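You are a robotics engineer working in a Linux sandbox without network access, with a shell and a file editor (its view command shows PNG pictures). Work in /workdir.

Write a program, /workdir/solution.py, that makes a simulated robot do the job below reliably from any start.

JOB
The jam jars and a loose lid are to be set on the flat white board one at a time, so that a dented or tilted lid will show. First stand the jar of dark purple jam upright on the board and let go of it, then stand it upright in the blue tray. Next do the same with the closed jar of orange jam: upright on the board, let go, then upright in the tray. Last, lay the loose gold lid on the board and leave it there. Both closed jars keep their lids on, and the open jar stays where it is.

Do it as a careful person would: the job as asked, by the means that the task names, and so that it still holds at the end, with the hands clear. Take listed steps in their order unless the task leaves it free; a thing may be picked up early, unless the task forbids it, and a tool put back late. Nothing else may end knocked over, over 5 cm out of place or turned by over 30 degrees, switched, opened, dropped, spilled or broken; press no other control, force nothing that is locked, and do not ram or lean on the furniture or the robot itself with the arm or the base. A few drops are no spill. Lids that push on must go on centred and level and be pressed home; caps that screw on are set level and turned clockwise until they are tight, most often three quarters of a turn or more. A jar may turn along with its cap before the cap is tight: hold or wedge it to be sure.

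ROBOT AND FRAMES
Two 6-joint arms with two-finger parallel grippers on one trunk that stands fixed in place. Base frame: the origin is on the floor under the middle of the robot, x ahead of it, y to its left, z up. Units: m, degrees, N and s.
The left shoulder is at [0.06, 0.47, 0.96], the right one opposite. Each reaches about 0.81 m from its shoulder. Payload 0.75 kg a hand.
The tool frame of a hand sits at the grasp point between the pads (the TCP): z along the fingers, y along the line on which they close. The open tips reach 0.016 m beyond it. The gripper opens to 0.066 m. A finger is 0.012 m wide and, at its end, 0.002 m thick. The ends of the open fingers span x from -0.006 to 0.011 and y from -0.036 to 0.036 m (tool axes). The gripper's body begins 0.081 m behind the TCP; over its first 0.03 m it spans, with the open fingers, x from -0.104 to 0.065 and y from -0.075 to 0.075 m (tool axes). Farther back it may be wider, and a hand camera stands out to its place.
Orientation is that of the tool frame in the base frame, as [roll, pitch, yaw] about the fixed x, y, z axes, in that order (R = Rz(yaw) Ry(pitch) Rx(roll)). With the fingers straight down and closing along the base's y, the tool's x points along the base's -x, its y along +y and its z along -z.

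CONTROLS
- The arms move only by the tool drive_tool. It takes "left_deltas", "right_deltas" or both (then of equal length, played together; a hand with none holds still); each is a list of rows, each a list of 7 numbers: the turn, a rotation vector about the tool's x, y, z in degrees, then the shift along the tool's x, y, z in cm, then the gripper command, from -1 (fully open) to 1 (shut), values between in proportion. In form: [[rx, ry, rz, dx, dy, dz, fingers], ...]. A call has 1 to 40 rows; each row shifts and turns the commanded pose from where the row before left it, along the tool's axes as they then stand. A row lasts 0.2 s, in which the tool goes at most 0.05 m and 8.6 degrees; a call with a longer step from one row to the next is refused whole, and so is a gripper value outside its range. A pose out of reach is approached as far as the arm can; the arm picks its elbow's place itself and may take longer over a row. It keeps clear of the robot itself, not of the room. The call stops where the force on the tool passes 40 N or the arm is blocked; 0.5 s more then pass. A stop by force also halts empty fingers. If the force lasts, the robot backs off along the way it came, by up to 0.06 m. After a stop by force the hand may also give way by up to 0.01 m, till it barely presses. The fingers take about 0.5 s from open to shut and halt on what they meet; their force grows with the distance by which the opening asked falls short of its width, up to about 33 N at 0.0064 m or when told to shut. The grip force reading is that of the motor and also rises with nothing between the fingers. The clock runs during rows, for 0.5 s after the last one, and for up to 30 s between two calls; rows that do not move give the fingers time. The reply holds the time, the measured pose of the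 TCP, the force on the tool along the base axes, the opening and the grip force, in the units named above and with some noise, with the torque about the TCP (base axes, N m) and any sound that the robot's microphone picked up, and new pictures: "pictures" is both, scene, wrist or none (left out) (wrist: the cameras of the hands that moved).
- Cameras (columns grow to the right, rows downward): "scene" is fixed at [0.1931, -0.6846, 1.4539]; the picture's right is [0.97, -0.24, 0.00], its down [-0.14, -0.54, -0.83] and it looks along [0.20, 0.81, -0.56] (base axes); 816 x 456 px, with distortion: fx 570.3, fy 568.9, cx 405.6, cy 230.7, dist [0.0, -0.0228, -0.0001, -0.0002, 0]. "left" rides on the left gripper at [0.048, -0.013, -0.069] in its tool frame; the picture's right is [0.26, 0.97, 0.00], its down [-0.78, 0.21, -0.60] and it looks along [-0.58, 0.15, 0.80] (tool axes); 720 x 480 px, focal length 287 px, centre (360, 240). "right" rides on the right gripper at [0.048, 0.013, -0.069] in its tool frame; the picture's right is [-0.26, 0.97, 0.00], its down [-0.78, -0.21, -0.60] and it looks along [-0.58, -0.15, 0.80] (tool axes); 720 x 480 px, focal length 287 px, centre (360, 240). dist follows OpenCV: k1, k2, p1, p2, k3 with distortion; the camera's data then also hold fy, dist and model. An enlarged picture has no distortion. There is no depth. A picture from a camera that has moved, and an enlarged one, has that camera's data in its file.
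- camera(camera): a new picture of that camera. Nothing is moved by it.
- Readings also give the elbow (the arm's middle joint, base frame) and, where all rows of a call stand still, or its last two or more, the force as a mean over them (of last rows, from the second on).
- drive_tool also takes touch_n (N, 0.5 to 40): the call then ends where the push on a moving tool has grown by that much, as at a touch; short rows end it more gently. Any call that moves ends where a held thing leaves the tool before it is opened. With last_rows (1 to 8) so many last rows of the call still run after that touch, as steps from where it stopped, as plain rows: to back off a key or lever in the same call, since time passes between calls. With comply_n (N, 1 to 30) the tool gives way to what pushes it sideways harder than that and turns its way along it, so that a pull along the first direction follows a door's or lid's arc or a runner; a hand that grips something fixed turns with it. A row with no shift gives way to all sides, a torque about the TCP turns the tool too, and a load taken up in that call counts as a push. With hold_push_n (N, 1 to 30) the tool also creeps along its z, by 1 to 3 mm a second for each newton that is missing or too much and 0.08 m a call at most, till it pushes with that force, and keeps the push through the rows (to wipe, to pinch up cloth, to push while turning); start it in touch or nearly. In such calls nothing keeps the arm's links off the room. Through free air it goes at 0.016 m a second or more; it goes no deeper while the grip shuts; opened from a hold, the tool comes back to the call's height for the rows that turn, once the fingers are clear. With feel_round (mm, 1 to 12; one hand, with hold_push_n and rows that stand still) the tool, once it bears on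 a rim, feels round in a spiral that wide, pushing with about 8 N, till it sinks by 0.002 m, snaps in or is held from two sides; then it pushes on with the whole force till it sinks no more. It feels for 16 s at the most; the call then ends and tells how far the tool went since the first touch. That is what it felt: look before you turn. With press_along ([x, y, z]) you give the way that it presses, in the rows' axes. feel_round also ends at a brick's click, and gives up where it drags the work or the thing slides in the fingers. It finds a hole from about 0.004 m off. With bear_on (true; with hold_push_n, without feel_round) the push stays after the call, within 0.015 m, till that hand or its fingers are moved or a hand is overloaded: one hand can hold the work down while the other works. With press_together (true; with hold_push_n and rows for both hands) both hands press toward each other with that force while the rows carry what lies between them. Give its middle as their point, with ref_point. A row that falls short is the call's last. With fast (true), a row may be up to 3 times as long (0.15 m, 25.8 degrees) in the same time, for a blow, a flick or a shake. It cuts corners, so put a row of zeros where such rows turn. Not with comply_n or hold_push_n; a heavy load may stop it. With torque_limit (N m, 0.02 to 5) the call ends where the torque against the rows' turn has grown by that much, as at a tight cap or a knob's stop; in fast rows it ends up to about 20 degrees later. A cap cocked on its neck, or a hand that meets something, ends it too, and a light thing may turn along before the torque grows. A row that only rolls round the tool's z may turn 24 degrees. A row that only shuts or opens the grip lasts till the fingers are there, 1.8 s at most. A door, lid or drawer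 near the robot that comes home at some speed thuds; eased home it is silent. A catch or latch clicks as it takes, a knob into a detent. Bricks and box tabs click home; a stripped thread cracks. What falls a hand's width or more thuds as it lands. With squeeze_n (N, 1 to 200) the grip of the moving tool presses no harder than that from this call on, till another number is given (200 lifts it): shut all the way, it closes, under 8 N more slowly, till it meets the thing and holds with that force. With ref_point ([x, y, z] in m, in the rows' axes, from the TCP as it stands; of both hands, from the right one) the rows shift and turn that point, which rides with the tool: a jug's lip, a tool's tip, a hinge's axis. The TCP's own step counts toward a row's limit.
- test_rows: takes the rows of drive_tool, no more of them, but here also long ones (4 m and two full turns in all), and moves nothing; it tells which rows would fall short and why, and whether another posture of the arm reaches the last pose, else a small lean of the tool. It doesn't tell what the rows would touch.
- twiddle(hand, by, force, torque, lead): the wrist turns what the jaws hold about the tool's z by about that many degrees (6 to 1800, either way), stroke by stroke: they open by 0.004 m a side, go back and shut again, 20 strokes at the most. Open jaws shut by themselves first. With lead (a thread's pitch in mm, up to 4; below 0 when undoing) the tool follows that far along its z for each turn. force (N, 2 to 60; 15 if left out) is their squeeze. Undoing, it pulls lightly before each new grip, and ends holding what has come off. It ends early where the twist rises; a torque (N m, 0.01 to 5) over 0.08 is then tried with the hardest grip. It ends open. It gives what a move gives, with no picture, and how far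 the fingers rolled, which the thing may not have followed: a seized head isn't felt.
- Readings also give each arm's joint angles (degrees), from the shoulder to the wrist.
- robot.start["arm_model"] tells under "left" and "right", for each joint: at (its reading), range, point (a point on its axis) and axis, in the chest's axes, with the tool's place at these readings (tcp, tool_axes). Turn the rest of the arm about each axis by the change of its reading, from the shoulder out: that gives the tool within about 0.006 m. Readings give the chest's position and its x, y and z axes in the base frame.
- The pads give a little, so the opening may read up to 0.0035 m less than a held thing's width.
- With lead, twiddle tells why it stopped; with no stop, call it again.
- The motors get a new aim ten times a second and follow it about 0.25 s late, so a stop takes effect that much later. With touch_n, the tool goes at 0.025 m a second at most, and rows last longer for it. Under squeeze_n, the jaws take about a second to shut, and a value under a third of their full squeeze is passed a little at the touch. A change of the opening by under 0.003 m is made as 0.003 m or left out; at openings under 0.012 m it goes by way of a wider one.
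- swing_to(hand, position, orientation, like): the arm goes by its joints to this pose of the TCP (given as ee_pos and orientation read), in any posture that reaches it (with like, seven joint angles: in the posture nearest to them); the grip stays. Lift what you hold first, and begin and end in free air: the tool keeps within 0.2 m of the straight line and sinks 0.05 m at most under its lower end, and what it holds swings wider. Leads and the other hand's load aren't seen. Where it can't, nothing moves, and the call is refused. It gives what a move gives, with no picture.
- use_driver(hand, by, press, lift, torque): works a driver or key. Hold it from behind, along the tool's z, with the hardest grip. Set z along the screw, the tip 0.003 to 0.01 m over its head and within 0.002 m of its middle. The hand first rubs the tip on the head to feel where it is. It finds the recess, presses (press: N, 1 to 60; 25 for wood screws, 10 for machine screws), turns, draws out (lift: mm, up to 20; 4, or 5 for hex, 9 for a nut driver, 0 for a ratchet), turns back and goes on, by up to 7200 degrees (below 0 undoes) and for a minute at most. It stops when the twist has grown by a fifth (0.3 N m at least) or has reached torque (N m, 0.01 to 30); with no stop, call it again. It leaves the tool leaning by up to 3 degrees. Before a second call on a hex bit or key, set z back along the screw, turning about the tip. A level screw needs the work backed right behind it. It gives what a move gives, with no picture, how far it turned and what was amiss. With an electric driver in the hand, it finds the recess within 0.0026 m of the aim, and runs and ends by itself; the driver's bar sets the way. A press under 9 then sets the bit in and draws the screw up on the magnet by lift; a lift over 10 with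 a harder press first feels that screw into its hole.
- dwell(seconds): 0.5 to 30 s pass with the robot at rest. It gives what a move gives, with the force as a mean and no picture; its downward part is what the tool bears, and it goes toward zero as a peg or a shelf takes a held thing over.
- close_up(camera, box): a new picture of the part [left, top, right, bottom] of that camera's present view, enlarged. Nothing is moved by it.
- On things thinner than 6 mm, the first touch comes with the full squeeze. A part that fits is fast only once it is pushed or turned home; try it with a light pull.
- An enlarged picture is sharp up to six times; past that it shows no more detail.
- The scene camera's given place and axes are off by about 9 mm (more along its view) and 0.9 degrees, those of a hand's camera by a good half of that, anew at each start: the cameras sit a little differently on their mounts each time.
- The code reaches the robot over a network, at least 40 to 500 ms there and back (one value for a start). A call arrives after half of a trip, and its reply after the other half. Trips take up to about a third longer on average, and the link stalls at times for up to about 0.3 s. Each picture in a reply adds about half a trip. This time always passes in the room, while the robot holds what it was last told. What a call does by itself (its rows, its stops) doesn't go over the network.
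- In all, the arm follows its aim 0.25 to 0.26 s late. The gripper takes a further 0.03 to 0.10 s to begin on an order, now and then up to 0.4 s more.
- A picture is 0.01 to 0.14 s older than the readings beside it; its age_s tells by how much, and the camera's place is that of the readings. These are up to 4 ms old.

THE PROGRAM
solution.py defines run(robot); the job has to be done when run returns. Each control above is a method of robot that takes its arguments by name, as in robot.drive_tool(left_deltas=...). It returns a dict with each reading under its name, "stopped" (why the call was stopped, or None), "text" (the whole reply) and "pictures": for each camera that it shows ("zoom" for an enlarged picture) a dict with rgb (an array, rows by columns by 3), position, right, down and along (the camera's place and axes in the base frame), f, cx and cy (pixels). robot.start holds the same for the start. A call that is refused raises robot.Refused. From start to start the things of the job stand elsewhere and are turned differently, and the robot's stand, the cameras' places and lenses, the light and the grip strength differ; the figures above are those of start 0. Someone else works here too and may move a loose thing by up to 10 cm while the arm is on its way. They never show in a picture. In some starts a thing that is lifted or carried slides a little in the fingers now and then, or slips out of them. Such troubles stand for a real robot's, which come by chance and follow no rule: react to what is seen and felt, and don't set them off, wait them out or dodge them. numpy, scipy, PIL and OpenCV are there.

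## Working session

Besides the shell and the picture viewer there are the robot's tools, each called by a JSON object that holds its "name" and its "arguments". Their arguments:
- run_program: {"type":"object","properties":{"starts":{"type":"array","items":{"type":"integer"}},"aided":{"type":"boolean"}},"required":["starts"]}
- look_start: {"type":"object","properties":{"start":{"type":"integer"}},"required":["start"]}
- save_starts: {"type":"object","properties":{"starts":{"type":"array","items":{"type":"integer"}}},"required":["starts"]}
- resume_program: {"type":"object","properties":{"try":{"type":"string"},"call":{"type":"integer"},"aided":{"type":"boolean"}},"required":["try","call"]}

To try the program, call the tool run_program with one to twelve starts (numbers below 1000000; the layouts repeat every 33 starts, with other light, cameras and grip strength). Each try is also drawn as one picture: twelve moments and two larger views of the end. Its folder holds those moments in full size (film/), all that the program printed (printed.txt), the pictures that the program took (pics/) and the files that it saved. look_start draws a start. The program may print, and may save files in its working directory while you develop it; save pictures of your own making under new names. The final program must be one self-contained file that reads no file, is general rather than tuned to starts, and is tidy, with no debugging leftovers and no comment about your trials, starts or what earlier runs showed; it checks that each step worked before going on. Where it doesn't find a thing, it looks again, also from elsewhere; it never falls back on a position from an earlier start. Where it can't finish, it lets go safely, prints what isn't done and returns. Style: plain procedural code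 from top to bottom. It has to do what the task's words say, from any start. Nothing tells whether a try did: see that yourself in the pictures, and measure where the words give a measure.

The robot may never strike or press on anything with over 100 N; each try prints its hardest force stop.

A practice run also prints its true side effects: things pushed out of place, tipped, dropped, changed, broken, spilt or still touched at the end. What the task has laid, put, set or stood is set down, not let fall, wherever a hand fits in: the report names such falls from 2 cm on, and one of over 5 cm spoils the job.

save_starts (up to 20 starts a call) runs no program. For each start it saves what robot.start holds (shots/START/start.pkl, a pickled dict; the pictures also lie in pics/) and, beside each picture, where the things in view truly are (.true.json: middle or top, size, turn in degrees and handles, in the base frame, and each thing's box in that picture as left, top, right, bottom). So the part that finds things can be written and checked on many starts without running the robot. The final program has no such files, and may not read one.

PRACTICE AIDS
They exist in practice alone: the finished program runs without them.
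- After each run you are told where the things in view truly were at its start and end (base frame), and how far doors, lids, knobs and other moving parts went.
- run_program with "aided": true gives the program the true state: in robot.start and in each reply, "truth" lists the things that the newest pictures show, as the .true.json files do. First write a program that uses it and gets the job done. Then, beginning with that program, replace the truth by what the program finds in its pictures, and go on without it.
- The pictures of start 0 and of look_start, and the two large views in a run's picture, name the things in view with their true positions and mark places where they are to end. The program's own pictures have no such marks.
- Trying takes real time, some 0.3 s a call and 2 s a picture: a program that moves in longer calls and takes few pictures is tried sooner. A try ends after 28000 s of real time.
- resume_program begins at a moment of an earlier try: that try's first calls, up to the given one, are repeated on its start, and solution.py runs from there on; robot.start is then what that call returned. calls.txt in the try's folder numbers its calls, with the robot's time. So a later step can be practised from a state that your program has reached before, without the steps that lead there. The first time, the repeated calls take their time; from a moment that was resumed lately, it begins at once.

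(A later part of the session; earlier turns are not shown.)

```bash
cd /workdir; sed -n 1,470p dev/act.py
```

```text
HANDS = ("left", "right")
OTHER = {"left": "right", "right": "left"}
SIDE = {"left": 1, "right": -1}
SHOULDER = {"left": np.array([0.06, 0.47, 0.96]), "right": np.array([0.06, -0.47, 0.96])}
ARM_LENGTH, HAND_LENGTH = 0.606, 0.2
EASY_STRETCH, MOST_STRETCH = 0.51, 0.58
TRAVEL_Z = 1.04
TRAY_FLOOR = 0.004
HEIGHT = {"purple": JAR_LID_Z, "orange": JAR_LID_Z, "loose": 0.0075}
ERROR_SPREAD = np.r_[np.radians([1.0, 1.0, 0.0, 1.0, 2.2, 2.2, 2.2]), 0.002, 0.002, 0.003, np.radians([0.6, 0.6, 0.6])]
SLACK = np.radians([0.12, 0.9, 0.0, 0.45, 0.1, 0.22, 0.05])
LOOKOUTS = ((0, 1.16, 0), (0, 1.17, -0.06), (-0.10, 1.18, 0), (0.10, 1.13, 0.02), (0, 1.08, 0.05), (0.16, 1.2, -0.04))
OVERVIEWS = ((0.27, 0.30, 1.19, -10, 10), (0.19, 0.10, 1.19, -45, 8), (0.27, 0.18, 1.18, 0, 0), (0.19, 0.16, 1.19, -45, -8), (0.30, 0.12, 1.13, 15, 15))
JARS = ("purple", "orange", "open")
UPRIGHT = np.cos(np.radians(12))
PIVOT = np.array([0.003, 0.0, 0.006])
FALLEN_STAGES = (0.1, 0.048, 0.018, 0.0)


class Trouble(Exception):
    """A step did not work out."""


def error_map(state, hand, reading):
    """How an arm's errors (its joints' offsets, a shift and a twist) displace and turn the hand in a posture."""
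    model = state["arms"][hand]
    points, axes = np.vstack([model["point"], model["tcp"]]), np.array(model["axis"], float)
    for k, angle in enumerate(np.radians(np.subtract(reading[hand + "_joint angles"], model["at"]))):
        swing = turn(axes[k] * angle)
        points[k + 1:] = (points[k + 1:] - points[k]) @ swing.T + points[k]
        axes[k + 1:] = axes[k + 1:] @ swing.T
    joints = np.c_[np.cross(axes, points[-1] - points[:-1]), axes].T
    return np.c_[joints, np.eye(6, 3), np.r_[np.zeros((3, 3)), tool_pose(reading, hand)[1]]]


def hand_pose(state, hand):
    tcp, tool = tool_pose(state["reading"], hand)
    error = error_map(state, hand, state["reading"]) @ state["errors"][hand]
    return tcp + error[:3], turn(error[3:]) @ tool


def hand_axes(heading, tilt):
    """Fingers leaning from straight down by tilt toward a heading (radians), and closing across it."""
    return turn(UP * heading) @ turn([0, -tilt, 0]) @ np.diag([-1.0, 1.0, -1.0])


def bearing(hand, point):
    return np.arctan2(point[1] - SHOULDER[hand][1], point[0] - SHOULDER[hand][0])


def level(heading):
    return np.array([np.cos(heading), np.sin(heading), 0.0])


def stretch(hand, tcp, axes):
    return np.linalg.norm(tcp - HAND_LENGTH * axes[:, 2] - SHOULDER[hand])


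def forearm(hand, tcp, axes):
    """The direction from the elbow to the wrist in a pose."""
    arm = tcp - HAND_LENGTH * axes[:, 2] - SHOULDER[hand]
    slope = np.arcsin(arm[2] / np.linalg.norm(arm)) - np.arccos(min(np.linalg.norm(arm) / ARM_LENGTH, 1))
    return np.cos(slope) * level(np.arctan2(arm[1], arm[0])) + np.sin(slope) * UP


def wrist_bend(hand, tcp, axes):
    """How far the fingers dip below the line of the forearm, and how far they point aside from it (sines)."""
    along = forearm(hand, tcp, axes)
    aside = np.cross(UP, along) / np.linalg.norm(along[:2])
    return axes[:, 2] @ np.cross(aside, along), axes[:, 2] @ aside


def strain(hand, name, tcp, axes):
    """A cost for holding a thing in a pose: the arm loses its feel when its elbow or its wrist is nearly straight."""
    reach, (dip, aside) = stretch(hand, tcp, axes), wrist_bend(hand, tcp, axes)
    if reach > MOST_STRETCH + 0.008 or dip < -0.3 * abs(aside) or np.hypot(dip, aside) < 0.12:
        return np.inf
    easy = EASY_STRETCH + 0.025 * (name == "loose")
    return (max(reach - easy, 0) / 0.015) ** 2 + (max(0.25 - np.hypot(dip, aside), 0) / 0.06) ** 2 + (min(dip, 0) / 0.1) ** 2


def drive(state, hand, rows, **options):
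    """Runs rows, and keeps track of where each joint's command now lies in the slack of its friction."""
    rows, before = np.array(rows, float), state["reading"]
    reply = state["robot"].drive_tool(**{hand + "_deltas": np.c_[rows, np.full(len(rows), state["grip"][hand])].tolist()}, **options)
    state["reading"] = {**before, **reply}
    tool = tool_pose(before, hand)[1]
    asked = np.r_[tool @ rows[:, 3:].sum(0) / 100, tool @ np.radians(rows[:, :3].sum(0))]
    asked = np.linalg.lstsq(error_map(state, hand, before)[:, :7], asked, rcond=0.01)[0]
    turned = np.radians(np.subtract(reply[hand + "_joint angles"], before[hand + "_joint angles"]))
    slack = np.where(np.abs(turned) > 0.006, np.sign(turned) * SLACK, state["slack"][hand] + asked - turned)
    state["slack"][hand] = np.clip(slack, -SLACK, SLACK) * (not reply["stopped"])
    return reply["stopped"]


def step_toward(state, hand, tcp, axes, pace):
    """One soft call toward a pose. A joint that has to turn back is helped across the slack of its friction."""
    now, tool = hand_pose(state, hand)
    wish = np.r_[tcp - now, Rotation.from_matrix(axes @ tool.T).as_rotvec()]
    jacobian = error_map(state, hand, state["reading"])[:, :7]
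    needed = np.linalg.lstsq(jacobian, wish, rcond=0.01)[0]
    extra = np.clip(np.sign(needed) * SLACK - state["slack"][hand], -1.5 * np.abs(needed), 1.5 * np.abs(needed))
    wish += jacobian @ extra
    tool = tool_pose(state["reading"], hand)[1]
    way, swing = wish[:3], tool.T @ wish[3:]
    count = min(38, int(max(np.linalg.norm(way) / pace, np.linalg.norm(swing) / np.radians(7))) + 1)
    shares = np.r_[0.5, np.ones(count - 1), 0.5] / count if count > 1 else np.ones(1)
    rows = []
    for share in shares:
        rows.append([*np.degrees(swing * share), *(100 * share * tool.T @ way)])
        tool = tool @ turn(swing * share)
    return drive(state, hand, rows)


def move(state, hand, tcp, axes, within=0.004, pace=0.04, calls=5):
    """Goes to a pose and corrects for the lag of the soft joints. Far out, their friction alone can stop a call."""
    stops = 0
    for _ in range(calls):
        far = stretch(hand, tcp, axes) > EASY_STRETCH - 0.015 and state["grip"][hand] > 0
        stopped = step_toward(state, hand, tcp, axes, min(pace, 0.006) if far or stops else pace)
        now, tool = hand_pose(state, hand)
        stops += bool(stopped)
        if state["grip"][hand] > 0 and not holding(state, hand):
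            raise Trouble(f"the {hand} hand lost what it held")
        if stopped and (stops > 2 or stretch(hand, now, tool) < EASY_STRETCH - 0.025):
            raise Trouble(f"the {hand} hand was stopped")
        if np.linalg.norm(now - tcp) < within and Rotation.from_matrix(tool.T @ axes).magnitude() < 0.025:
            return
    if np.linalg.norm(now - tcp) > 0.025:
        raise Trouble(f"the {hand} hand did not get where it should")


def travel(state, hand, tcp, axes, within=0.01):
    """Takes an empty hand to a pose by way of the free air above the jars."""
    now, tool = hand_pose(state, hand)
    if np.linalg.norm(now - tcp) < within and Rotation.from_matrix(tool.T @ axes).magnitude() < 0.04:
        return
    if now[2] < TRAVEL_Z - 0.02:
        move(state, hand, in_reach(hand, np.r_[now[:2], TRAVEL_Z], tool), tool, within=0.02)
    if tcp[2] < TRAVEL_Z - 0.02:
        move(state, hand, in_reach(hand, np.r_[tcp[:2], TRAVEL_Z], axes), axes, within=0.02)
    move(state, hand, tcp, axes, within)


def in_reach(hand, tcp, axes):
    """The pose's place, drawn in toward the shoulder where the arm would be too straight."""
    for _ in range(60):
        if stretch(hand, tcp, axes) <= MOST_STRETCH - 0.005:
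            break
        tcp = tcp - 0.005 * level(bearing(hand, tcp))
    return tcp


def set_grip(state, hand, grip, squeeze=200):
    state["grip"][hand] = grip
    drive(state, hand, np.zeros((2, 6)), squeeze_n=squeeze)


def view_of(state, hand, picture, reading):
    """A hand camera's picture, with its pose corrected by what is known of that hand's errors."""
    view = make_view(picture, reading, hand, state["mount"][hand])
    mapping = error_map(state, hand, reading)
    error = mapping @ state["errors"][hand]
    tcp, twist = view["tcp"] + error[:3], turn(error[3:])
    return dict(view, tcp=tcp, tool=twist @ view["tool"], axes=view["axes"] @ twist.T, error_map=mapping,
                position=tcp + twist @ (view["position"] - view["tcp"]))


def photograph(state, hand):
    drive(state, hand, np.zeros((1, 6)))
    return state["robot"].camera(camera=hand)["pictures"][hand], state["reading"]


def look(state, hand):
    return view_of(state, hand, *photograph(state, hand))


def lookout(hand, point, variant=0):
    """A pose on the hand's own side, clear of the other hand's work, from which a point shows above the fingers."""
    aside, height, closer = LOOKOUTS[variant]
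    heading = bearing(hand, point)
    distance = np.clip(np.linalg.norm(point[:2] - SHOULDER[hand][:2]) - 0.27, 0.27, 0.38) + closer
    tcp = np.r_[SHOULDER[hand][:2], height] + distance * level(heading) + aside * level(heading + SIDE[hand] * np.pi / 2)
    way = np.r_[point[:2], COUNTER_Z + 0.03] - tcp
    tilt = np.arctan2(np.linalg.norm(way[:2]) + 0.07, 0.02 - way[2]) - np.radians(11)
    return tcp, hand_axes(np.arctan2(way[1], way[0]), max(tilt, 0.0))


def overview(hand, variant=0):
    """A pose high above the counter. The first one is where an idle hand rests."""
    x, y, z, heading, tilt = OVERVIEWS[variant]
    return np.array([x, y * SIDE[hand], z]), hand_axes(np.radians(heading * SIDE[hand]), np.radians(tilt))


def close_look(hand, point):
    """A pose just above the jars' height from which a point shows at short range."""
    heading = bearing(hand, point)
    for tilt in np.radians(np.arange(10, 46, 5)):
        axes = hand_axes(heading, tilt)
        tcp = np.r_[point[:2], 1.01] - level(heading) * ((1.065 - point[2]) * np.tan(tilt + 0.3) - 0.065)
        if stretch(hand, tcp, axes) < EASY_STRETCH + 0.04:
            break
    return in_reach(hand, tcp, axes), axes


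def sightings(view):
    """The things that a view shows well: for each, its lid's middle and axis, or its four corners."""
    seen = {}
    for lid in find_lids(view):
        sight = lid["centre"] - view["position"]
        if lid["kind"] and lid["seen"] > 0.8 and sight[2] < -0.35 * np.linalg.norm(sight):
            seen[lid["kind"]] = dict(lid, points=lid["centre"][None])
    for name, found in (("board", find_board(view, 0.01)), ("tray", find_tray(view, 0.01))):
        if found and found["whole"]:
            seen[name] = found
    return seen


def model_points(name, pose):
    size = {"board": BOARD_SIZE, "tray": TRAY_SIZE}.get(name)
    return placed(np.array([UP * HEIGHT[name]]) if size is None else rectangle(size, size[2]), pose)


def pose_from(points):
    side = points[0] - points[1 % len(points)]
    return np.r_[points.mean(0)[:2], np.arctan2(side[1], side[0])]


def adjust(records):
    """Finds the arms' errors and the things' poses with which all sightings agree."""
    names = sorted({name for _, _, seen in records for name in seen})
    poses = []
    for name in names:
        guesses = np.array([pose_from(seen[name]["points"]) for _, _, seen in records if name in seen])
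        poses.append(guesses[np.linalg.norm(guesses[:, :2] - np.median(guesses[:, :2], 0), axis=1).argmin()])

    def unpack(x):
        return dict(zip(HANDS, x[:26].reshape(2, 13) * ERROR_SPREAD)), dict(zip(names, poses + x[26:].reshape(-1, 3) * 0.1))

    def misfit(x):
        errors, places = unpack(x)
        parts = []
        for hand, view, seen in records:
            error = view["error_map"] @ errors[hand]
            twist = turn(error[3:])
            for name, found in seen.items():
                pose = places[name]
                expected = (model_points(name, pose) - view["tcp"] - error[:3]) @ twist + view["tcp"] - view["position"]
                if np.cos(pose_from(found["points"])[2] - pose[2]) < 0:
                    expected = np.roll(expected, 2, axis=0)
                sight = found["points"] - view["position"]
                ranges, wanted = (np.linalg.norm(v, axis=1, keepdims=True) for v in (sight, expected))
                noise = np.hypot(0.008, 0.0015 / ranges) * np.sqrt(len(sight))
                parts += [(sight / ranges - expected / wanted) / noise, (ranges / wanted - 1) / 0.03 / np.sqrt(len(sight))]
                if "axis" in found and ranges < 0.2:
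                    parts.append((twist @ found["axis"])[:2] / 0.025)
        misfits = np.concatenate([part.ravel() for part in parts])
        return np.r_[x, np.sign(misfits) * softness * np.sqrt(np.log1p((misfits / softness) ** 2))]

    x = np.zeros(26 + 3 * len(names))
    for softness in (6, 2):
        x = least_squares(misfit, x, max_nfev=15).x
    return unpack(x)


def survey(state):
    """Looks over the counter with both hands; calibrates their cameras and finds where everything stands."""
    robot, shots, records = state["robot"], [], []

    def shoot(hand, pose):
        travel(state, hand, *pose)
        shots.append((hand, *photograph(state, hand)))

    def study():
        for hand, picture, reading in shots[len(records):]:
            view = view_of(state, hand, picture, reading)
            records.append((hand, view, sightings(view)))

    def count(name, hand=None):
        return sum(name in seen for by, _, seen in records if hand in (None, by))

    def guess(name):
        return np.median([seen[name]["points"].mean(0) for _, _, seen in records if name in seen], axis=0)

    park(state)
    for hand in HANDS:
        pictures = [(robot.start["pictures"][hand], robot.start)]
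        for variant in range(len(OVERVIEWS)):
            shoot(hand, overview(hand, variant))
            pictures.append(shots[-1][1:])
            mount, share = calibrate_mount([make_view(*picture, hand, np.zeros(3)) for picture in pictures])
            if share > (1, 1, 0.8, 0.65, 0.5)[variant]:
                break
        else:
            raise Trouble(f"the {hand} camera does not show its fingertips")
        state["mount"][hand] = mount
        travel(state, hand, *overview(hand), within=0.03)
    study()
    for variant in (3, 4):
        for hand in HANDS:
            if not all(count(name) for name in ("board", *HEIGHT)):
                shoot(hand, overview(hand, variant))
                study()
                travel(state, hand, *overview(hand), within=0.03)
    for name in ("tray", "board"):
        for hand in HANDS:
            for variant in (0, 3, 2, 4, 5):
                place = guess(name) if count(name) else np.array([0.6 if name == "tray" else 0.4, 0.05, COUNTER_Z])
                shoot(hand, lookout(hand, place, variant))
                study()
                if name in records[-1][2]:
                    break
        if not count(name):
            raise Trouble(f"the {name} was not found")
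    for hand in HANDS:
        jars = [guess(name) for name in ("purple", "orange") if count(name)]
        for place in [guess("board")] + sorted(jars, key=lambda jar: np.linalg.norm(jar - SHOULDER[hand]))[:1]:
            shoot(hand, close_look(hand, place))
        travel(state, hand, *overview(hand), within=0.03)
    study()
    state["errors"], poses = adjust(records)
    for name, pose in poses.items():
        state["things"][name] = model_points(name, pose)[0] if name in HEIGHT else pose
    closed = [state["things"][name] for name in ("purple", "orange") if name in poses]
    places = [find_open_jar(view_of(state, *shot), closed) for shot in shots]
    places = [place for place in places if place is not None]
    if places:
        state["things"]["open"] = np.median(places, axis=0)


def support_height(state, places):
    """How high above the counter the surface at places is."""
    on_board, in_tray = inside(state["things"]["board"], BOARD_SIZE, places) > 0, inside(state["things"]["tray"], TRAY_SIZE, places) > 0
    return np.maximum(on_board * BOARD_SIZE[2], in_tray * TRAY_FLOOR)


def inside(pose, size, points):
    """How far points lie inside a rectangle, seen from above (below 0: outside)."""
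    local = np.abs((np.asarray(points)[..., :2] - pose[:2]) @ turn(UP * pose[2])[:2, :2]) - size[:2] / 2
    return -np.linalg.norm(np.maximum(local, 0), axis=-1) - np.minimum(local.max(-1), 0)


def note_lids(state, view, wanted):
    """Notes the place of each wanted lid that a view shows well away from where it was thought; gives those seen."""
    names = []
    for lid in sorted(find_lids(view), key=lambda lid: -lid["seen"]):
        name, sight = lid["kind"], lid["centre"] - view["position"]
        distance = np.linalg.norm(sight)
        if name not in wanted or name in names or lid["seen"] < 0.75 or sight[2] > -0.3 * distance:
            continue
        z = COUNTER_Z + support_height(state, lid["centre"]) + HEIGHT[name]
        centre = view["position"] + sight * (z - view["position"][2]) / sight[2]
        if abs(lid["centre"][2] - z) < 0.012 + 0.04 * distance and in_work_area(centre):
            names.append(name)
            if np.linalg.norm(centre - state["things"].get(name, np.inf)) > 0.006 + 0.03 * distance ** 2 / -sight[2]:
                state["things"][name] = centre
    return names


def evidence_for(state, view, name):
    others = [other for other in (*JARS, "loose") if other != name and other in state["things"]]
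    shapes = [state["things"][other] + (LID_SHAPE * 1.1 if other == "loose" else np.vstack(JAR_RINGS)) for other in others]
    return jar_evidence(view, name, shapes)


def spot_in(state, view, name):
    """If a view shows a thing, notes where its lid is and gives its axis."""
    standing = name in note_lids(state, view, (name, "purple", "orange"))
    if name != "loose":
        evidence = evidence_for(state, view, name)
        jar = fit_jar(view, evidence, state["things"][name], UP) if standing else find_jar(view, evidence)
        if jar and jar["axis"][2] < (UPRIGHT if standing else 0.9):
            state["things"][name] = jar["centre"]
            return jar["axis"]
    return UP if standing else None


def search(state, name):
    """Looks for a thing from where the hands are, then toward where it was last seen, then all over the counter."""
    last = state["things"].get(name)
    hands = sorted(HANDS, key=lambda hand: 0 if last is None else np.linalg.norm(last - SHOULDER[hand]))
    looks = [(hand, None) for hand in sorted(HANDS, key=lambda hand: hand_pose(state, hand)[0][2])]
    if last is not None:
        looks += [(hand, lookout(hand, last)) for hand in hands]
    looks += [(hand, overview(hand, variant)) for variant in (1, 2, 0, 3, 4) for hand in hands]
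    if last is not None:
        looks += [(hand, close_look(hand, last)) for hand in hands] + [(hand, lookout(hand, last, 5)) for hand in hands]
    for hand, pose in looks:
        if pose:
            travel(state, OTHER[hand], *overview(OTHER[hand]), within=0.03)
            travel(state, hand, *pose, within=0.02)
        axis = spot_in(state, look(state, hand), name)
        if axis is not None:
            return axis
    raise Trouble(f"the {name} lid was not found")


def goal_in_view(state, view, goal):
    """Checks the board or the tray against a view and notes a new pose if it was moved; False if it does not show."""
    pose = state["things"][goal]
    if goal == "board":
        found = fit_board(view, *shade_and_cover(view), np.r_[pose, 0, 0, 0], 0.004) or find_board(view, 0.004)
    else:
        blue = colour_masks(view)["blue"] > 0
        wide, narrow = (filled(view, placed(TRAY_SHAPE * [scale, scale, 1], pose)) for scale in (1.1, 0.9))
        bare = view["colour"].min(2) > 0.6
        if blue[narrow].mean() > 0.4 and blue[~wide].sum() < 0.03 * blue.sum() and bare[narrow].mean() < 0.1:
            return True
        found = find_tray(view, 0.004)
    if not found or not found["whole"]:
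        return False
    size = BOARD_SIZE if goal == "board" else TRAY_SIZE
    sight = found["points"] - view["position"]
    seen = pose_from(view["position"] + sight * (COUNTER_Z + size[2] - view["position"][2]) / sight[:, 2:])
    if np.linalg.norm(seen[:2] - pose[:2]) > 0.008 or abs(np.sin(seen[2] - pose[2])) > 0.1:
        state["things"][goal] = seen
    return True


def gripper_points():
    points = []
    for back in np.arange(0, 0.097, 0.012):
        for x in (max(-0.001 - 0.36 * back, -0.03), min(0.009 + 0.19 * back, 0.025)):
            points += [[x, side * y, 0.016 - back] for side in (-1, 1) for y in (0.033, min(0.036 + 0.5 * back, 0.075))]
    points += [[x, y, z] for x in np.linspace(-0.104, 0.065, 8) for y in np.linspace(-0.075, 0.075, 7) for z in (-0.081, -0.111)]
    points += [[x, y, -0.06] for x in (0.04, 0.06) for y in (-0.025, 0, 0.025)]
    points += [[x, y, z] for x in (-0.05, 0.05) for y in (-0.05, 0, 0.05) for z in (-0.15, -0.19, -0.23)]
    return np.array(points)


GRIPPER = gripper_points()


def arm_points(hand, tcp, axes):
    elbow = np.linspace(0, ARM_LENGTH / 2, 8)[:, None] * forearm(hand, tcp, axes)
    return np.r_[tcp + GRIPPER @ axes.T, tcp - HAND_LENGTH * axes[:, 2] - elbow]


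def watch_goal(state, plan, held=None):
    """Has the idle hand look at the board or the tray, from a place that is out of the working hand's way."""
    hand, worker, goal = OTHER[plan["hand"]], plan["hand"], plan["goal"]
    busy = np.concatenate([arm_points(worker, *pose) for pose in plan["poses"] + [hand_pose(state, worker)]])
    poses = [lookout(hand, state["things"][goal], variant) for variant in range(len(LOOKOUTS))] + [overview(hand, 3)] if goal else []
    for pose in [pose for pose in poses if cdist(arm_points(hand, *pose), busy).min() > 0.085] + [overview(hand)]:
        travel(state, hand, *pose, within=0.02)
        view = look(state, hand)
        if goal and goal_in_view(state, view, goal):
            note_lids(state, view, {"purple", "orange"} - {held})
            return


def clearance(state, name, tcp, axes):
    """The least gap between the gripper and the things round it, apart from the one that it handles."""
    points = tcp + GRIPPER @ axes.T
    height, in_tray, finger = points[:, 2] - COUNTER_Z, inside(state["things"]["tray"], TRAY_SIZE, points), GRIPPER[:, 2] > -0.05
    gaps = [height[~finger].min() - BOARD_SIZE[2],
            np.maximum(np.where(finger, np.abs(in_tray - 0.002) - 0.002, -in_tray), height - TRAY_SIZE[2]).min()]
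    for jar in JARS:
        if jar != name and jar in state["things"]:
            offset = points - state["things"][jar]
            gaps.append(np.maximum(np.linalg.norm(offset[:, :2], axis=1) - JAR_RADIUS, offset[:, 2] - 0.007).min())
    return min(gaps)


def grip_point(name, tilt):
    """Where in the tool's frame a lid's middle is to be: the tips end just under a jar's lid, or just over the counter."""
    depth = 0.005 if name == "loose" else 0.013
    ahead = 0.003 if name == "loose" else 0.0
```

```bash
cd /workdir; sed -n 470,935p dev/act.py
```

```text
    ahead = 0.003 if name == "loose" else 0.0
    return FINGER_TIP[1] * [1, 0, 1] + hand_axes(0, tilt).T @ [ahead, 0, depth]


def approach_stages(name):
    """Distance back and up from the grasp for each stop on the way in."""
    return ((0.04, 0.07), (0.02, 0.022), (0.008, 0.007), (0, 0)) if name == "loose" else ((0.07, 0.06), (0.03, 0.016), (0.013, 0.005), (0, 0))


def stance(state, hand, name, centre, tilt, rise):
    """The cheapest heading for holding a lid at a place, and its cost; the hand also has to get in and out there."""
    best = (np.inf, None)
    for swerve in np.radians([0, 12, -12, 25, -25, 40, -40]):
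        heading = bearing(hand, centre) + swerve
        axes = hand_axes(heading, tilt)
        tcp = centre - axes @ grip_point(name, tilt)
        cost = 3 * abs(swerve) + max(strain(hand, name, tcp, axes), strain(hand, name, tcp + UP * rise, axes))
        if cost >= best[0]:
            continue
        gap = min(clearance(state, name, tcp - back * level(heading) + up * UP, axes) for back, up in approach_stages(name))
        cost += (max(0.025 - gap, 0) / 0.01) ** 2
        if gap > 0.004 and cost < best[0]:
            best = (cost, heading)
    return best


def tray_spots(state, name):
    """Places for a jar in the tray. The first jar gets the farther of two that lie well apart and are easy to reach."""
    room = TRAY_SIZE[:2] / 2 - JAR_RADIUS - 0.017
    grid = np.array([[x, y, 0] for x in np.linspace(-1, 1, 5) for y in np.linspace(-1, 1, 7)]) * [*room, 0]
    spots = placed(grid, state["things"]["tray"])[:, :2]
    distance = np.min([np.linalg.norm(spots - SHOULDER[hand][:2], axis=1) for hand in HANDS], axis=0)
    cost = (np.maximum(distance - 0.62, 0) / 0.04) ** 2 + 0.5 * np.max(np.abs(grid[:, :2]) / room, axis=1) ** 2
    there = [state["things"][jar][:2] for jar in JARS if jar != name and jar in state["things"]
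             and inside(state["things"]["tray"], TRAY_SIZE, state["things"][jar]) > 0]
    apart = np.linalg.norm(spots[:, None] - (np.array(there) if there else spots), axis=2)
    crowding = np.where(apart < 0.092, np.inf, (np.maximum(0.125 - apart, 0) / 0.015) ** 2)
    if there:
        cost = cost + crowding.sum(1)
    else:
        way = np.linalg.norm(spots - state["things"]["board"][:2], axis=1)
        cost = cost + np.min(cost + crowding + 20 * np.maximum(way - way[:, None], 0), axis=1)
    return [(cost[k], spots[k]) for k in np.argsort(cost)[:6] if np.isfinite(cost[k])]


def free_spots(state, name, near):
    """Places round a point where a thing can stand for a while: flat, clear of the rest, and not toward the counter's edge."""
    things = state["things"]
    spots = near[:2] + np.mgrid[-0.18:0.181:0.015, -0.18:0.181:0.015].reshape(2, -1).T
    on_board, in_tray = inside(things["board"], BOARD_SIZE, spots), inside(things["tray"], TRAY_SIZE, spots)
    gaps = [np.abs(in_tray) - JAR_RADIUS - 0.006, np.where(on_board > JAR_RADIUS, 0.015, -on_board - JAR_RADIUS)]
    gaps += [np.linalg.norm(spots - things[other][:2], axis=1) - 2 * JAR_RADIUS - 0.012 * (other != "loose")
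             for other in (*JARS, "loose") if other != name and other in things]
    gap = np.min(gaps, axis=0)
    cost = np.linalg.norm(spots - near[:2], axis=1) / 0.03 + (np.maximum(0.025 - gap, 0) / 0.012) ** 2
    cost[(gap < 0.008) | (spots[:, 0] < min(things["board"][0], things[name][0])) | (np.abs(spots[:, 1]) > 0.4)] = np.inf
    chosen = []
    for k in np.argsort(cost):
        if np.isfinite(cost[k]) and all(np.linalg.norm(spots[k] - spot) > 0.05 for _, spot in chosen):
            chosen.append((cost[k], spots[k]))
    return chosen[:12]


def goal_centres(state, name, goal, near):
    """Where the lid's middle may be once the thing stands on its goal, or with no goal near a point; each with a cost."""
    if goal == "board":
        spots = [(0.0, state["things"]["board"][:2])]
    else:
        spots = tray_spots(state, name) if goal else free_spots(state, name, near)
    return [(cost, np.r_[spot, COUNTER_Z + support_height(state, spot) + HEIGHT[name]]) for cost, spot in spots]


def best_end(state, hand, name, centres, tilt):
    """The cost, the lid's place and the hand's heading of the easiest way to set a thing down."""
    options = [(extra, centre, *stance(state, hand, name, centre, tilt, 0.05)) for extra, centre in centres]
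    return min(((extra + cost, centre, heading) for extra, centre, cost, heading in options),
               key=lambda option: option[0], default=(np.inf, None, None))


def distance_out(hand, place):
    return np.linalg.norm(place[:2] - SHOULDER[hand][:2])


def plan_transfer(state, name, start, goal, near=None, hands=HANDS):
    """Chooses the hand and the tilt with which a thing can be both taken and set down; None if there are none."""
    best, centres = (np.inf,), goal_centres(state, name, goal, near)
    for hand in hands:
        for tilt in np.radians(np.arange(20, 67, 4)):
            cost, heading = stance(state, hand, name, start, tilt, 0.04)
            cost += ((np.degrees(tilt) - 30) / 14) ** 2 + 4 * state["setbacks"][hand]
            if cost < best[0]:
                end_cost, end, end_heading = best_end(state, hand, name, centres, tilt)
                if np.isfinite(end_cost) and name != "loose" and distance_out(hand, end) < distance_out(hand, start):
                    cost += (max(stretch(hand, start, hand_axes(heading, tilt)) - 0.47, 0) / 0.02) ** 2
                if cost + end_cost < best[0]:
                    best = (cost + end_cost, hand, tilt, [(start, heading), (end, end_heading)])
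    if not np.isfinite(best[0]):
        return None
    _, hand, tilt, ends = best
    poses = [(np.r_[place[:2], z] - back * level(heading), hand_axes(heading, tilt))
             for place, heading in ends for z, back in ((place[2], 0), (TRAVEL_Z, 0), (TRAVEL_Z, 0.07))]
    return {"hand": hand, "tilt": tilt, "heading": ends[0][1], "poses": poses, "goal": goal, "near": near}


def plan_watched(state, name, goal):
    """Plans the way to the goal, or else to a place nearer to it, and checks with the idle hand that nothing has moved."""
    things, watched = state["things"], None
    for _ in range(3):
        plan = plan_transfer(state, name, things[name], goal)
        plan = plan or plan_transfer(state, name, things[name], None, (things[name][:2] + things[goal][:2]) / 2)
        if plan is None:
            raise Trouble(f"no hand can take the {name} lid to the {goal}")
        if watched != (plan["hand"], *things[goal], *things[name]):
            watched = (plan["hand"], *things[goal], *things[name])
            watch_goal(state, plan)
    return plan


def fallen_clearance(state, name, axis, tcp, axes):
    """The least gap between the gripper and everything round it, the body of a fallen jar included."""
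    points = tcp + GRIPPER @ axes.T
    local = (points - state["things"][name]) @ jar_axes(axis)
    body = np.maximum(np.linalg.norm(local[:, :2], axis=1) - JAR_RADIUS, np.abs(local[:, 2] + 0.062) - 0.04)
    ground = points[:, 2] - COUNTER_Z - support_height(state, points)
    return min(clearance(state, name, tcp, axes) + 0.005, body.min(), ground.min())


def fallen_grips(axis):
    """Hand axes that close across the lid of a fallen jar, on a line that is not steep; each with a cost."""
    for around in np.radians(np.arange(0, 360, 10)):
        across = jar_axes(axis) @ level(around)
        for angle in np.radians(np.arange(-120, 121, 10)):
            fingers = turn(across * angle) @ -axis
            if abs(across[2]) < 0.72 and fingers[2] < -0.25:
                yield (across[2] / 0.4) ** 2 + (max(abs(angle) - 1.5, 0) / 0.35) ** 2, np.c_[np.cross(across, fingers), across, fingers]


def plan_righting(state, name, axis):
    """Chooses how to take a fallen jar by its lid, where to let it swing upright, and how to stand it down."""
    centre = state["things"][name]
    hang = centre - 0.05 * axis
    by_rim = abs(inside(state["things"]["tray"], TRAY_SIZE, hang)) < 0.09
    hang[2] = COUNTER_Z + (TRAY_SIZE[2] if by_rim else BOARD_SIZE[2]) + 0.112
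    options = []
    for hand in HANDS:
        plan = plan_transfer(state, name, hang, None, hang, [hand])
        for cost, axes in fallen_grips(axis) if plan else ():
            roll = axes[:, 1] @ level(bearing(hand, centre) + np.pi / 2)
            cost += 1 - roll + 4 * state["setbacks"][hand] + max(strain(hand, name, place - axes @ PIVOT, axes) for place in (centre, hang))
            if roll > -0.4 and np.isfinite(cost):
                poses = [(centre - axes @ (PIVOT + UP * back), axes) for back in FALLEN_STAGES] + [(hang - axes @ PIVOT, axes)]
                gap = min(fallen_clearance(state, name, axis, *pose) for pose in poses[:-1])
                if gap > 0.001:
                    options.append((cost + (max(0.016 - gap, 0) / 0.005) ** 2, dict(plan, axes=axes, poses=plan["poses"] + poses)))
    if not options:
        raise Trouble(f"no hand can reach the lid of the fallen {name} jar")
    plan = min(options, key=lambda option: option[0])[1]
    watch_goal(state, plan)
    return plan


def nearest_lid(view, place, within):
    """The lid that a view shows best close to where one is expected."""
    near = np.linalg.norm(place - view["position"]) < NEAR
    expected = fit_lid(view, goldness(view, near), free_pixels(view, 3).astype(np.float32), place)
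    lids = find_lids(view) + ([dict(expected, kind=None)] if expected and expected["seen"] > 0.6 else [])
    lids = [lid for lid in lids if np.linalg.norm(lid["centre"] - place) < within]
    return max(lids, key=lambda lid: lid["seen"] + 0.1 * bool(lid["kind"]), default=None)


def back_away(state, hand):
    """Lifts the open fingers off a lid and draws them back to where the camera has it in view."""
    tcp, axes = hand_pose(state, hand)
    move(state, hand, tcp + 0.03 * UP, axes, within=0.01, pace=0.012)
    move(state, hand, tcp + 0.05 * np.cross(UP, axes[:, 1]) + 0.05 * UP, axes, within=0.012, pace=0.02)


def grasp(state, name, plan):
    """Closes in on a lid by the hand's own camera and shuts the fingers on it."""
    hand, axes = plan["hand"], hand_axes(plan["heading"], plan["tilt"])
    ahead, planned = level(plan["heading"]), state["things"][name]
    centre, stages = planned, approach_stages(name)
    for number, (back, up) in enumerate(stages):
        offset = up * UP - back * ahead - axes @ grip_point(name, plan["tilt"])
        across, along = ((0.012, 0.015), (0.0012, 0.004), (0.001, 0.003), (0.0015, 0.002))[number]
        for _ in range(6):
            if number == 0:
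                travel(state, hand, centre + offset, axes)
            else:
                move(state, hand, centre + offset, axes, within=0.002, pace=0.012, calls=2)
            view = look(state, hand)
            lid = nearest_lid(view, centre, 0.03 if number == 0 else 0.015)
            if lid is None and number == 3:
                lid = {"centre": centre, "kind": name}
            if lid is None or lid["kind"] not in (name, None) or np.linalg.norm(lid["centre"] - planned) > 0.035:
                raise Trouble(f"the {name} lid is not where it was")
            centre = lid["centre"]
            error = turn(-UP * plan["heading"]) @ (centre + offset - view["tcp"])
            if abs(error[1]) < across and abs(error[2]) < along and abs(error[0]) < 1.5 * along:
                break
        else:
            if abs(error[1]) > across + 0.001 or np.linalg.norm(error) > 2.5 * along:
                raise Trouble(f"the {hand} hand did not line up with the {name} lid")
    state["things"][name] = centre
    state["errors"][hand][9] += planned[2] - centre[2]
    centre[2] = planned[2]
    set_grip(state, hand, 1, 15 if name == "loose" else 200)
    if not holding(state, hand):
        raise Trouble(f"the fingers missed the {name} lid")


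def grasp_fallen(state, name, axis, plan):
    """Closes in on the lid of a fallen jar along the fingers, and shuts them across it."""
    hand, axes, centre = plan["hand"], plan["axes"], state["things"][name]
    for number, back in enumerate(FALLEN_STAGES):
        within = np.array([[0.012, 0.012, 0.015], [0.004, 0.002, 0.006], [0.003, 0.002, 0.005], [0.003, 0.003, 0.003]])[number]
        for _ in range(5):
            if number == 0:
                travel(state, hand, centre - axes @ (PIVOT + UP * back), axes)
            else:
                move(state, hand, centre - axes @ (PIVOT + UP * back), axes, within=0.002, pace=0.012, calls=2)
            view = look(state, hand)
            evidence = evidence_for(state, view, name)
            jar = fit_jar(view, evidence, centre, axis) or (find_jar(view, evidence) if number < 2 else {"centre": centre})
            if jar is None or np.linalg.norm(jar["centre"] - state["things"][name]) > 0.045 or jar.get("axis", axis) @ axis < 0.85:
                raise Trouble(f"the fallen {name} jar is not where it was")
            centre = jar["centre"]
            if number < 2 and jar["jam"] > 0.06:
                axis = jar["axis"]
                axes = turn(np.cross(axis, axes[:, 1]) * (axis @ axes[:, 1])) @ axes
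            error = np.abs(axes.T @ (centre - view["tcp"]) - PIVOT - UP * back)
            if np.all(error < within) and abs(view["tool"][:, 1] @ axes[:, 2]) + abs(view["tool"][:, 1] @ axes[:, 0]) < 0.08:
                break
        else:
            if np.any(error > 2 * within):
                raise Trouble(f"the {hand} hand did not line up with the fallen {name} jar")
    plan["near"] = plan["near"] + (centre - state["things"][name]) * [1, 1, 0]
    state["things"][name], plan["axes"] = centre, axes
    set_grip(state, hand, 1)
    if not holding(state, hand):
        raise Trouble(f"the fingers missed the fallen {name} jar")


def swing_upright(state, name, plan):
    """Lifts a fallen jar's lid over its middle, turns the hand level and eases the grip till the jar hangs straight."""
    hand, hang = plan["hand"], plan["near"]
    for place, axes in ((state["things"][name] + 0.025 * UP, plan["axes"]), (hang, plan["axes"]), (hang, hand_axes(plan["heading"], plan["tilt"]))):
        haul(state, hand, place - axes @ PIVOT, axes)
    state["things"][name] = hang
    for squeeze in (9, 6.5, 4.5):
        set_grip(state, hand, 1, squeeze)
        view = look(state, hand)
        lid = nearest_lid(view, view["tcp"] + view["tool"] @ PIVOT, 0.025)
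        if lid and lid["axis"][2] > np.cos(0.12):
            break
    set_grip(state, hand, 1)


def holding(state, hand):
    return state["grip"][hand] > 0 and 0.052 < state["reading"][hand + "_finger_gap"] < 0.064


def lid_in_hand(state, hand, name, tilt):
    """Where the held lid's middle is in the tool's frame."""
    view = look(state, hand)
    lid = nearest_lid(view, view["tcp"] + view["tool"] @ grip_point(name, tilt), 0.025)
    if not holding(state, hand):
        raise Trouble(f"the {name} lid slipped out of the fingers")
    return grip_point(name, tilt) if lid is None else (view["tool"].T @ (lid["centre"] - view["tcp"])) * [1, 0, 1]


def lifted(state, name, plan, end, height):
    """Where a thing is lifted to. A far arm lifts best by its elbow alone, which also takes the thing outward."""
    hand, start = plan["hand"], state["things"][name]
    place = np.r_[start[:2], COUNTER_Z + height + HEIGHT[name]]
    way = np.clip(distance_out(hand, end) - distance_out(hand, start) + 0.008, 0, 0.55 * max(place[2] - start[2], 0))
    drifted = place + way * level(bearing(hand, start))
    free = abs(inside(state["things"]["tray"], TRAY_SIZE, drifted)) > JAR_RADIUS + 0.003
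    return drifted if free and stretch(hand, start, hand_axes(plan["heading"], plan["tilt"])) > 0.46 else place


def route(state, name, plan, end, end_heading):
    """Stops (place, heading) for carrying a thing low, clear of the other things."""
    things, hand, tilt, start = state["things"], plan["hand"], plan["tilt"], state["things"][name]
    across = np.cross(UP, end - start) / (np.linalg.norm((end - start)[:2]) + 1e-6)
    swerves = plan["heading"] - bearing(hand, start), end_heading - bearing(hand, end)
    shares, best = np.linspace(0, 1, 25)[:, None], (np.inf, None, None)
    for bulge in (0, 0.03, -0.03, 0.06, -0.06, 0.1, -0.1, 0.14, -0.14):
        track = start + shares * (end - start) + bulge * np.sin(np.pi * shares) * across
        if track[:, 0].min() < min(start[0], end[0]) - 0.01:
            continue
        over = [size[2] for goal, size in (("board", BOARD_SIZE), ("tray", TRAY_SIZE))
                if inside(things[goal], size, track).max() > -JAR_RADIUS - 0.015]
        for height in (max(over, default=0) + 0.014, 0.07, 0.135):
            first = lifted(state, name, plan, end, height)
            places = np.c_[(track + (1 - shares) * (first - start))[:, :2], np.full(len(track), first[2])]
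            headings = [bearing(hand, place) + swerve for place, swerve in zip(places, np.interp(shares[:, 0], (0, 1), swerves))]
            poses = [(place - hand_axes(heading, tilt) @ grip_point(name, tilt), hand_axes(heading, tilt))
                     for place, heading in zip(places[::2], headings[::2])]
            gaps = [np.linalg.norm(places[2:, :2] - things[jar][:2], axis=1).min() - 2 * JAR_RADIUS
                    for jar in JARS if jar != name and jar in things and height < 0.13]
            gap = min(gaps + [clearance(state, name, *pose) for pose in poses])
            cost = 40 * height + 10 * abs(bulge) + (max(0.03 - gap, 0) / 0.012) ** 2
            cost += min(max(strain(hand, name, *pose) for pose in poses), 40) / 4
            if gap > 0.004 and cost < best[0] and max(stretch(hand, *pose) for pose in poses) < MOST_STRETCH + 0.012:
                best = (cost, places, headings)
    if best[1] is None:
        raise Trouble(f"there is no free way for the {name} lid")
    count = int(np.linalg.norm(np.diff(best[1], axis=0), axis=1).sum() / 0.04) + 1
    return [(best[1][k], best[2][k]) for k in np.linspace(0, 24, count + 1).round().astype(int)]


def haul(state, hand, tcp, axes):
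    """Takes a held thing to about a pose, but not too low."""
    for _ in range(5):
        move(state, hand, tcp, axes, within=0.011, pace=0.015, calls=6)
        if hand_pose(state, hand)[0][2] > tcp[2] - 0.005:
            return


def carry_to(state, name, plan, end, end_heading):
    """Lifts the held thing and takes it over a place; gives the pose for setting it down, or None if the goal moved."""
    hand, tilt, goal, things = plan["hand"], plan["tilt"], plan["goal"], state["things"]
    held, goal_pose = lid_in_hand(state, hand, name, tilt), things.get(goal)
    for place, heading in route(state, name, plan, end, end_heading):
        axes = hand_axes(heading, tilt)
        haul(state, hand, place - axes @ held, axes)
        things[name], plan["heading"] = place, heading
        before, held = held, lid_in_hand(state, hand, name, tilt)
        if (axes @ (before - held))[2] > 0.003:
            haul(state, hand, place - axes @ held, axes)
        if goal and goal_in_view(state, look(state, OTHER[hand]), goal) and things[goal] is not goal_pose:
            return None
    return end - axes @ held, axes


def deliver(state, name, plan):
    """Carries the held thing to its goal, which the other hand watches, and lowers it until it stands there."""
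    hand, goal = plan["hand"], plan["goal"]
    for _ in range(5 if goal else 1):
        cost, end, end_heading = best_end(state, hand, name, goal_centres(state, name, goal, plan["near"]), plan["tilt"])
        if not np.isfinite(cost):
            raise Trouble(f"there is no place for the {name} lid with this grip")
        pose = carry_to(state, name, plan, end, end_heading)
        if pose:
            left_over = lower(state, hand, *pose)
            state["things"][name] = end + left_over * UP
            if not holding(state, hand):
                raise Trouble(f"the {name} lid slipped out of the fingers")
            if abs(left_over) < 0.009 or not goal:
                return
            watch_goal(state, plan, name)
    raise Trouble(f"the {name} lid does not come to rest on the {goal}")


def lower(state, hand, tcp, axes):
    """Lowers the held thing in small steps until it is borne, and takes the push off. Gives the height left over tcp."""
    stalled = 0.0
    for _ in range(40):
        before = hand_pose(state, hand)[0]
        gap, aside = before[2] - tcp[2], np.linalg.norm((tcp - before)[:2])
        step = 0.001 if gap > 0.003 and aside > max(0.003, gap / 2) else np.clip(gap / 2.5, 0.003, 0.01)
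        stopped = step_toward(state, hand, np.r_[(tcp if gap > 0.003 else before)[:2], before[2] - step], axes, 0.005)
        sunk = before[2] - hand_pose(state, hand)[0][2]
        stalled = 0.0 if stopped or sunk > 0.45 * step else stalled + step - sunk
        signs = int(gap - sunk < 0.003) + int(state["reading"][hand + "_force"][2] > 4)
        if not holding(state, hand) or stalled > (0.04, 0.018, 0.005)[signs]:
            break
    if stalled > 0:
        drive(state, hand, [[0, 0, 0, *(100 * min(stalled, 0.012) * tool_pose(state["reading"], hand)[1].T @ UP)]])
    return hand_pose(state, hand)[0][2] - tcp[2]


def stands_on(state, hand, name, goal):
    """Checks by the hand that let go of it that a thing stands upright and well inside its goal."""
    view = look(state, hand)
    lid = nearest_lid(view, state["things"][name], 0.04)
    if lid is None:
        return False
    floor, size, margin = (BOARD_SIZE[2], BOARD_SIZE, 0.03) if goal == "board" else (TRAY_FLOOR, TRAY_SIZE, JAR_RADIUS)
    state["things"][name] = np.r_[lid["centre"][:2], COUNTER_Z + support_height(state, lid["centre"]) + HEIGHT[name]]
    return (abs(lid["centre"][2] - COUNTER_Z - floor - HEIGHT[name]) < 0.009 and lid["axis"][2] > np.cos(0.14)
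            and inside(state["things"][goal], size, lid["centre"]) > margin)


def recover(state, name, plan):
    """After a mishap: sets down what is still held on the nearest free spot. Tells whether it did."""
    hand = plan["hand"]
    if not holding(state, hand):
        return False
    try:
        deliver(state, name, dict(plan, goal=None, near=hand_pose(state, hand)[0]))
    except Trouble:
        if holding(state, hand):
            tcp, axes = hand_pose(state, hand)
            lower(state, hand, np.r_[tcp[:2], COUNTER_Z + support_height(state, tcp) + HEIGHT[name]], axes)
    return holding(state, hand)


def let_go(state, hand):
    if state["grip"][hand] > 0:
        set_grip(state, hand, -1)
    if hand_pose(state, hand)[0][2] < TRAVEL_Z - 0.05:
        back_away(state, hand)


def transfer(state, name, goal):
    """Stands a thing on its goal and lets go of it. A jar that has fallen is first stood up; a failed step is tried again."""
    state["setbacks"] = dict.fromkeys(HANDS, 0)
    for attempt in range(9):
        plan, set_down = None, True
        try:
            axis = search(state, name) if attempt or name not in state["things"] else UP
            if axis[2] < UPRIGHT:
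                plan = plan_righting(state, name, axis)
                grasp_fallen(state, name, axis, plan)
                swing_upright(state, name, plan)
            else:
                plan = plan_watched(state, name, goal)
                grasp(state, name, plan)
            deliver(state, name, plan)
        except Trouble as trouble:
            print(f"Trying again: {trouble}")
            if plan is None:
                continue
            state["setbacks"][plan["hand"]] += 1
            set_down = recover(state, name, plan)
        let_go(state, plan["hand"])
        if set_down and stands_on(state, plan["hand"], name, goal):
            return
    raise Trouble(f"the {name} lid could not be brought to the {goal}")


def in_place(state, name, goal):
    """Looks once more whether a thing stands on its goal."""
    upright = search(state, name)[2] > 0.8
    return upright and inside(state["things"][goal], BOARD_SIZE if goal == "board" else TRAY_SIZE, state["things"][name]) > 0.015


def park(state):
    for hand in sorted(HANDS, key=lambda hand: -hand_pose(state, hand)[0][2]):
        travel(state, hand, *overview(hand), within=0.03)


def run(robot):
    state = {"robot": robot, "reading": robot.start, "arms": robot.start["arm_model"], "things": {},
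             "grip": dict.fromkeys(HANDS, -1), "mount": dict.fromkeys(HANDS, np.zeros(3)),
             "errors": dict.fromkeys(HANDS, np.zeros(13)), "slack": dict.fromkeys(HANDS, np.zeros(7))}
    steps = [("purple", "board"), ("purple", "tray"), ("orange", "board"), ("orange", "tray"), ("loose", "board")]
    try:
        survey(state)
        for _ in range(3):
            while steps:
                transfer(state, *steps[0])
                steps.pop(0)
            park(state)
            steps = [step for step in dict(purple="tray", orange="tray", loose="board").items() if not in_place(state, *step)]
            if not steps:
                break
    except (Trouble, robot.Refused) as trouble:
        print(f"Stopped: {trouble}")
    print(f"Not done: {steps}" if steps else "Done.")
    try:
        park(state)
    except (Trouble, robot.Refused) as trouble:
        print(f"The hands are not parked: {trouble}")
```

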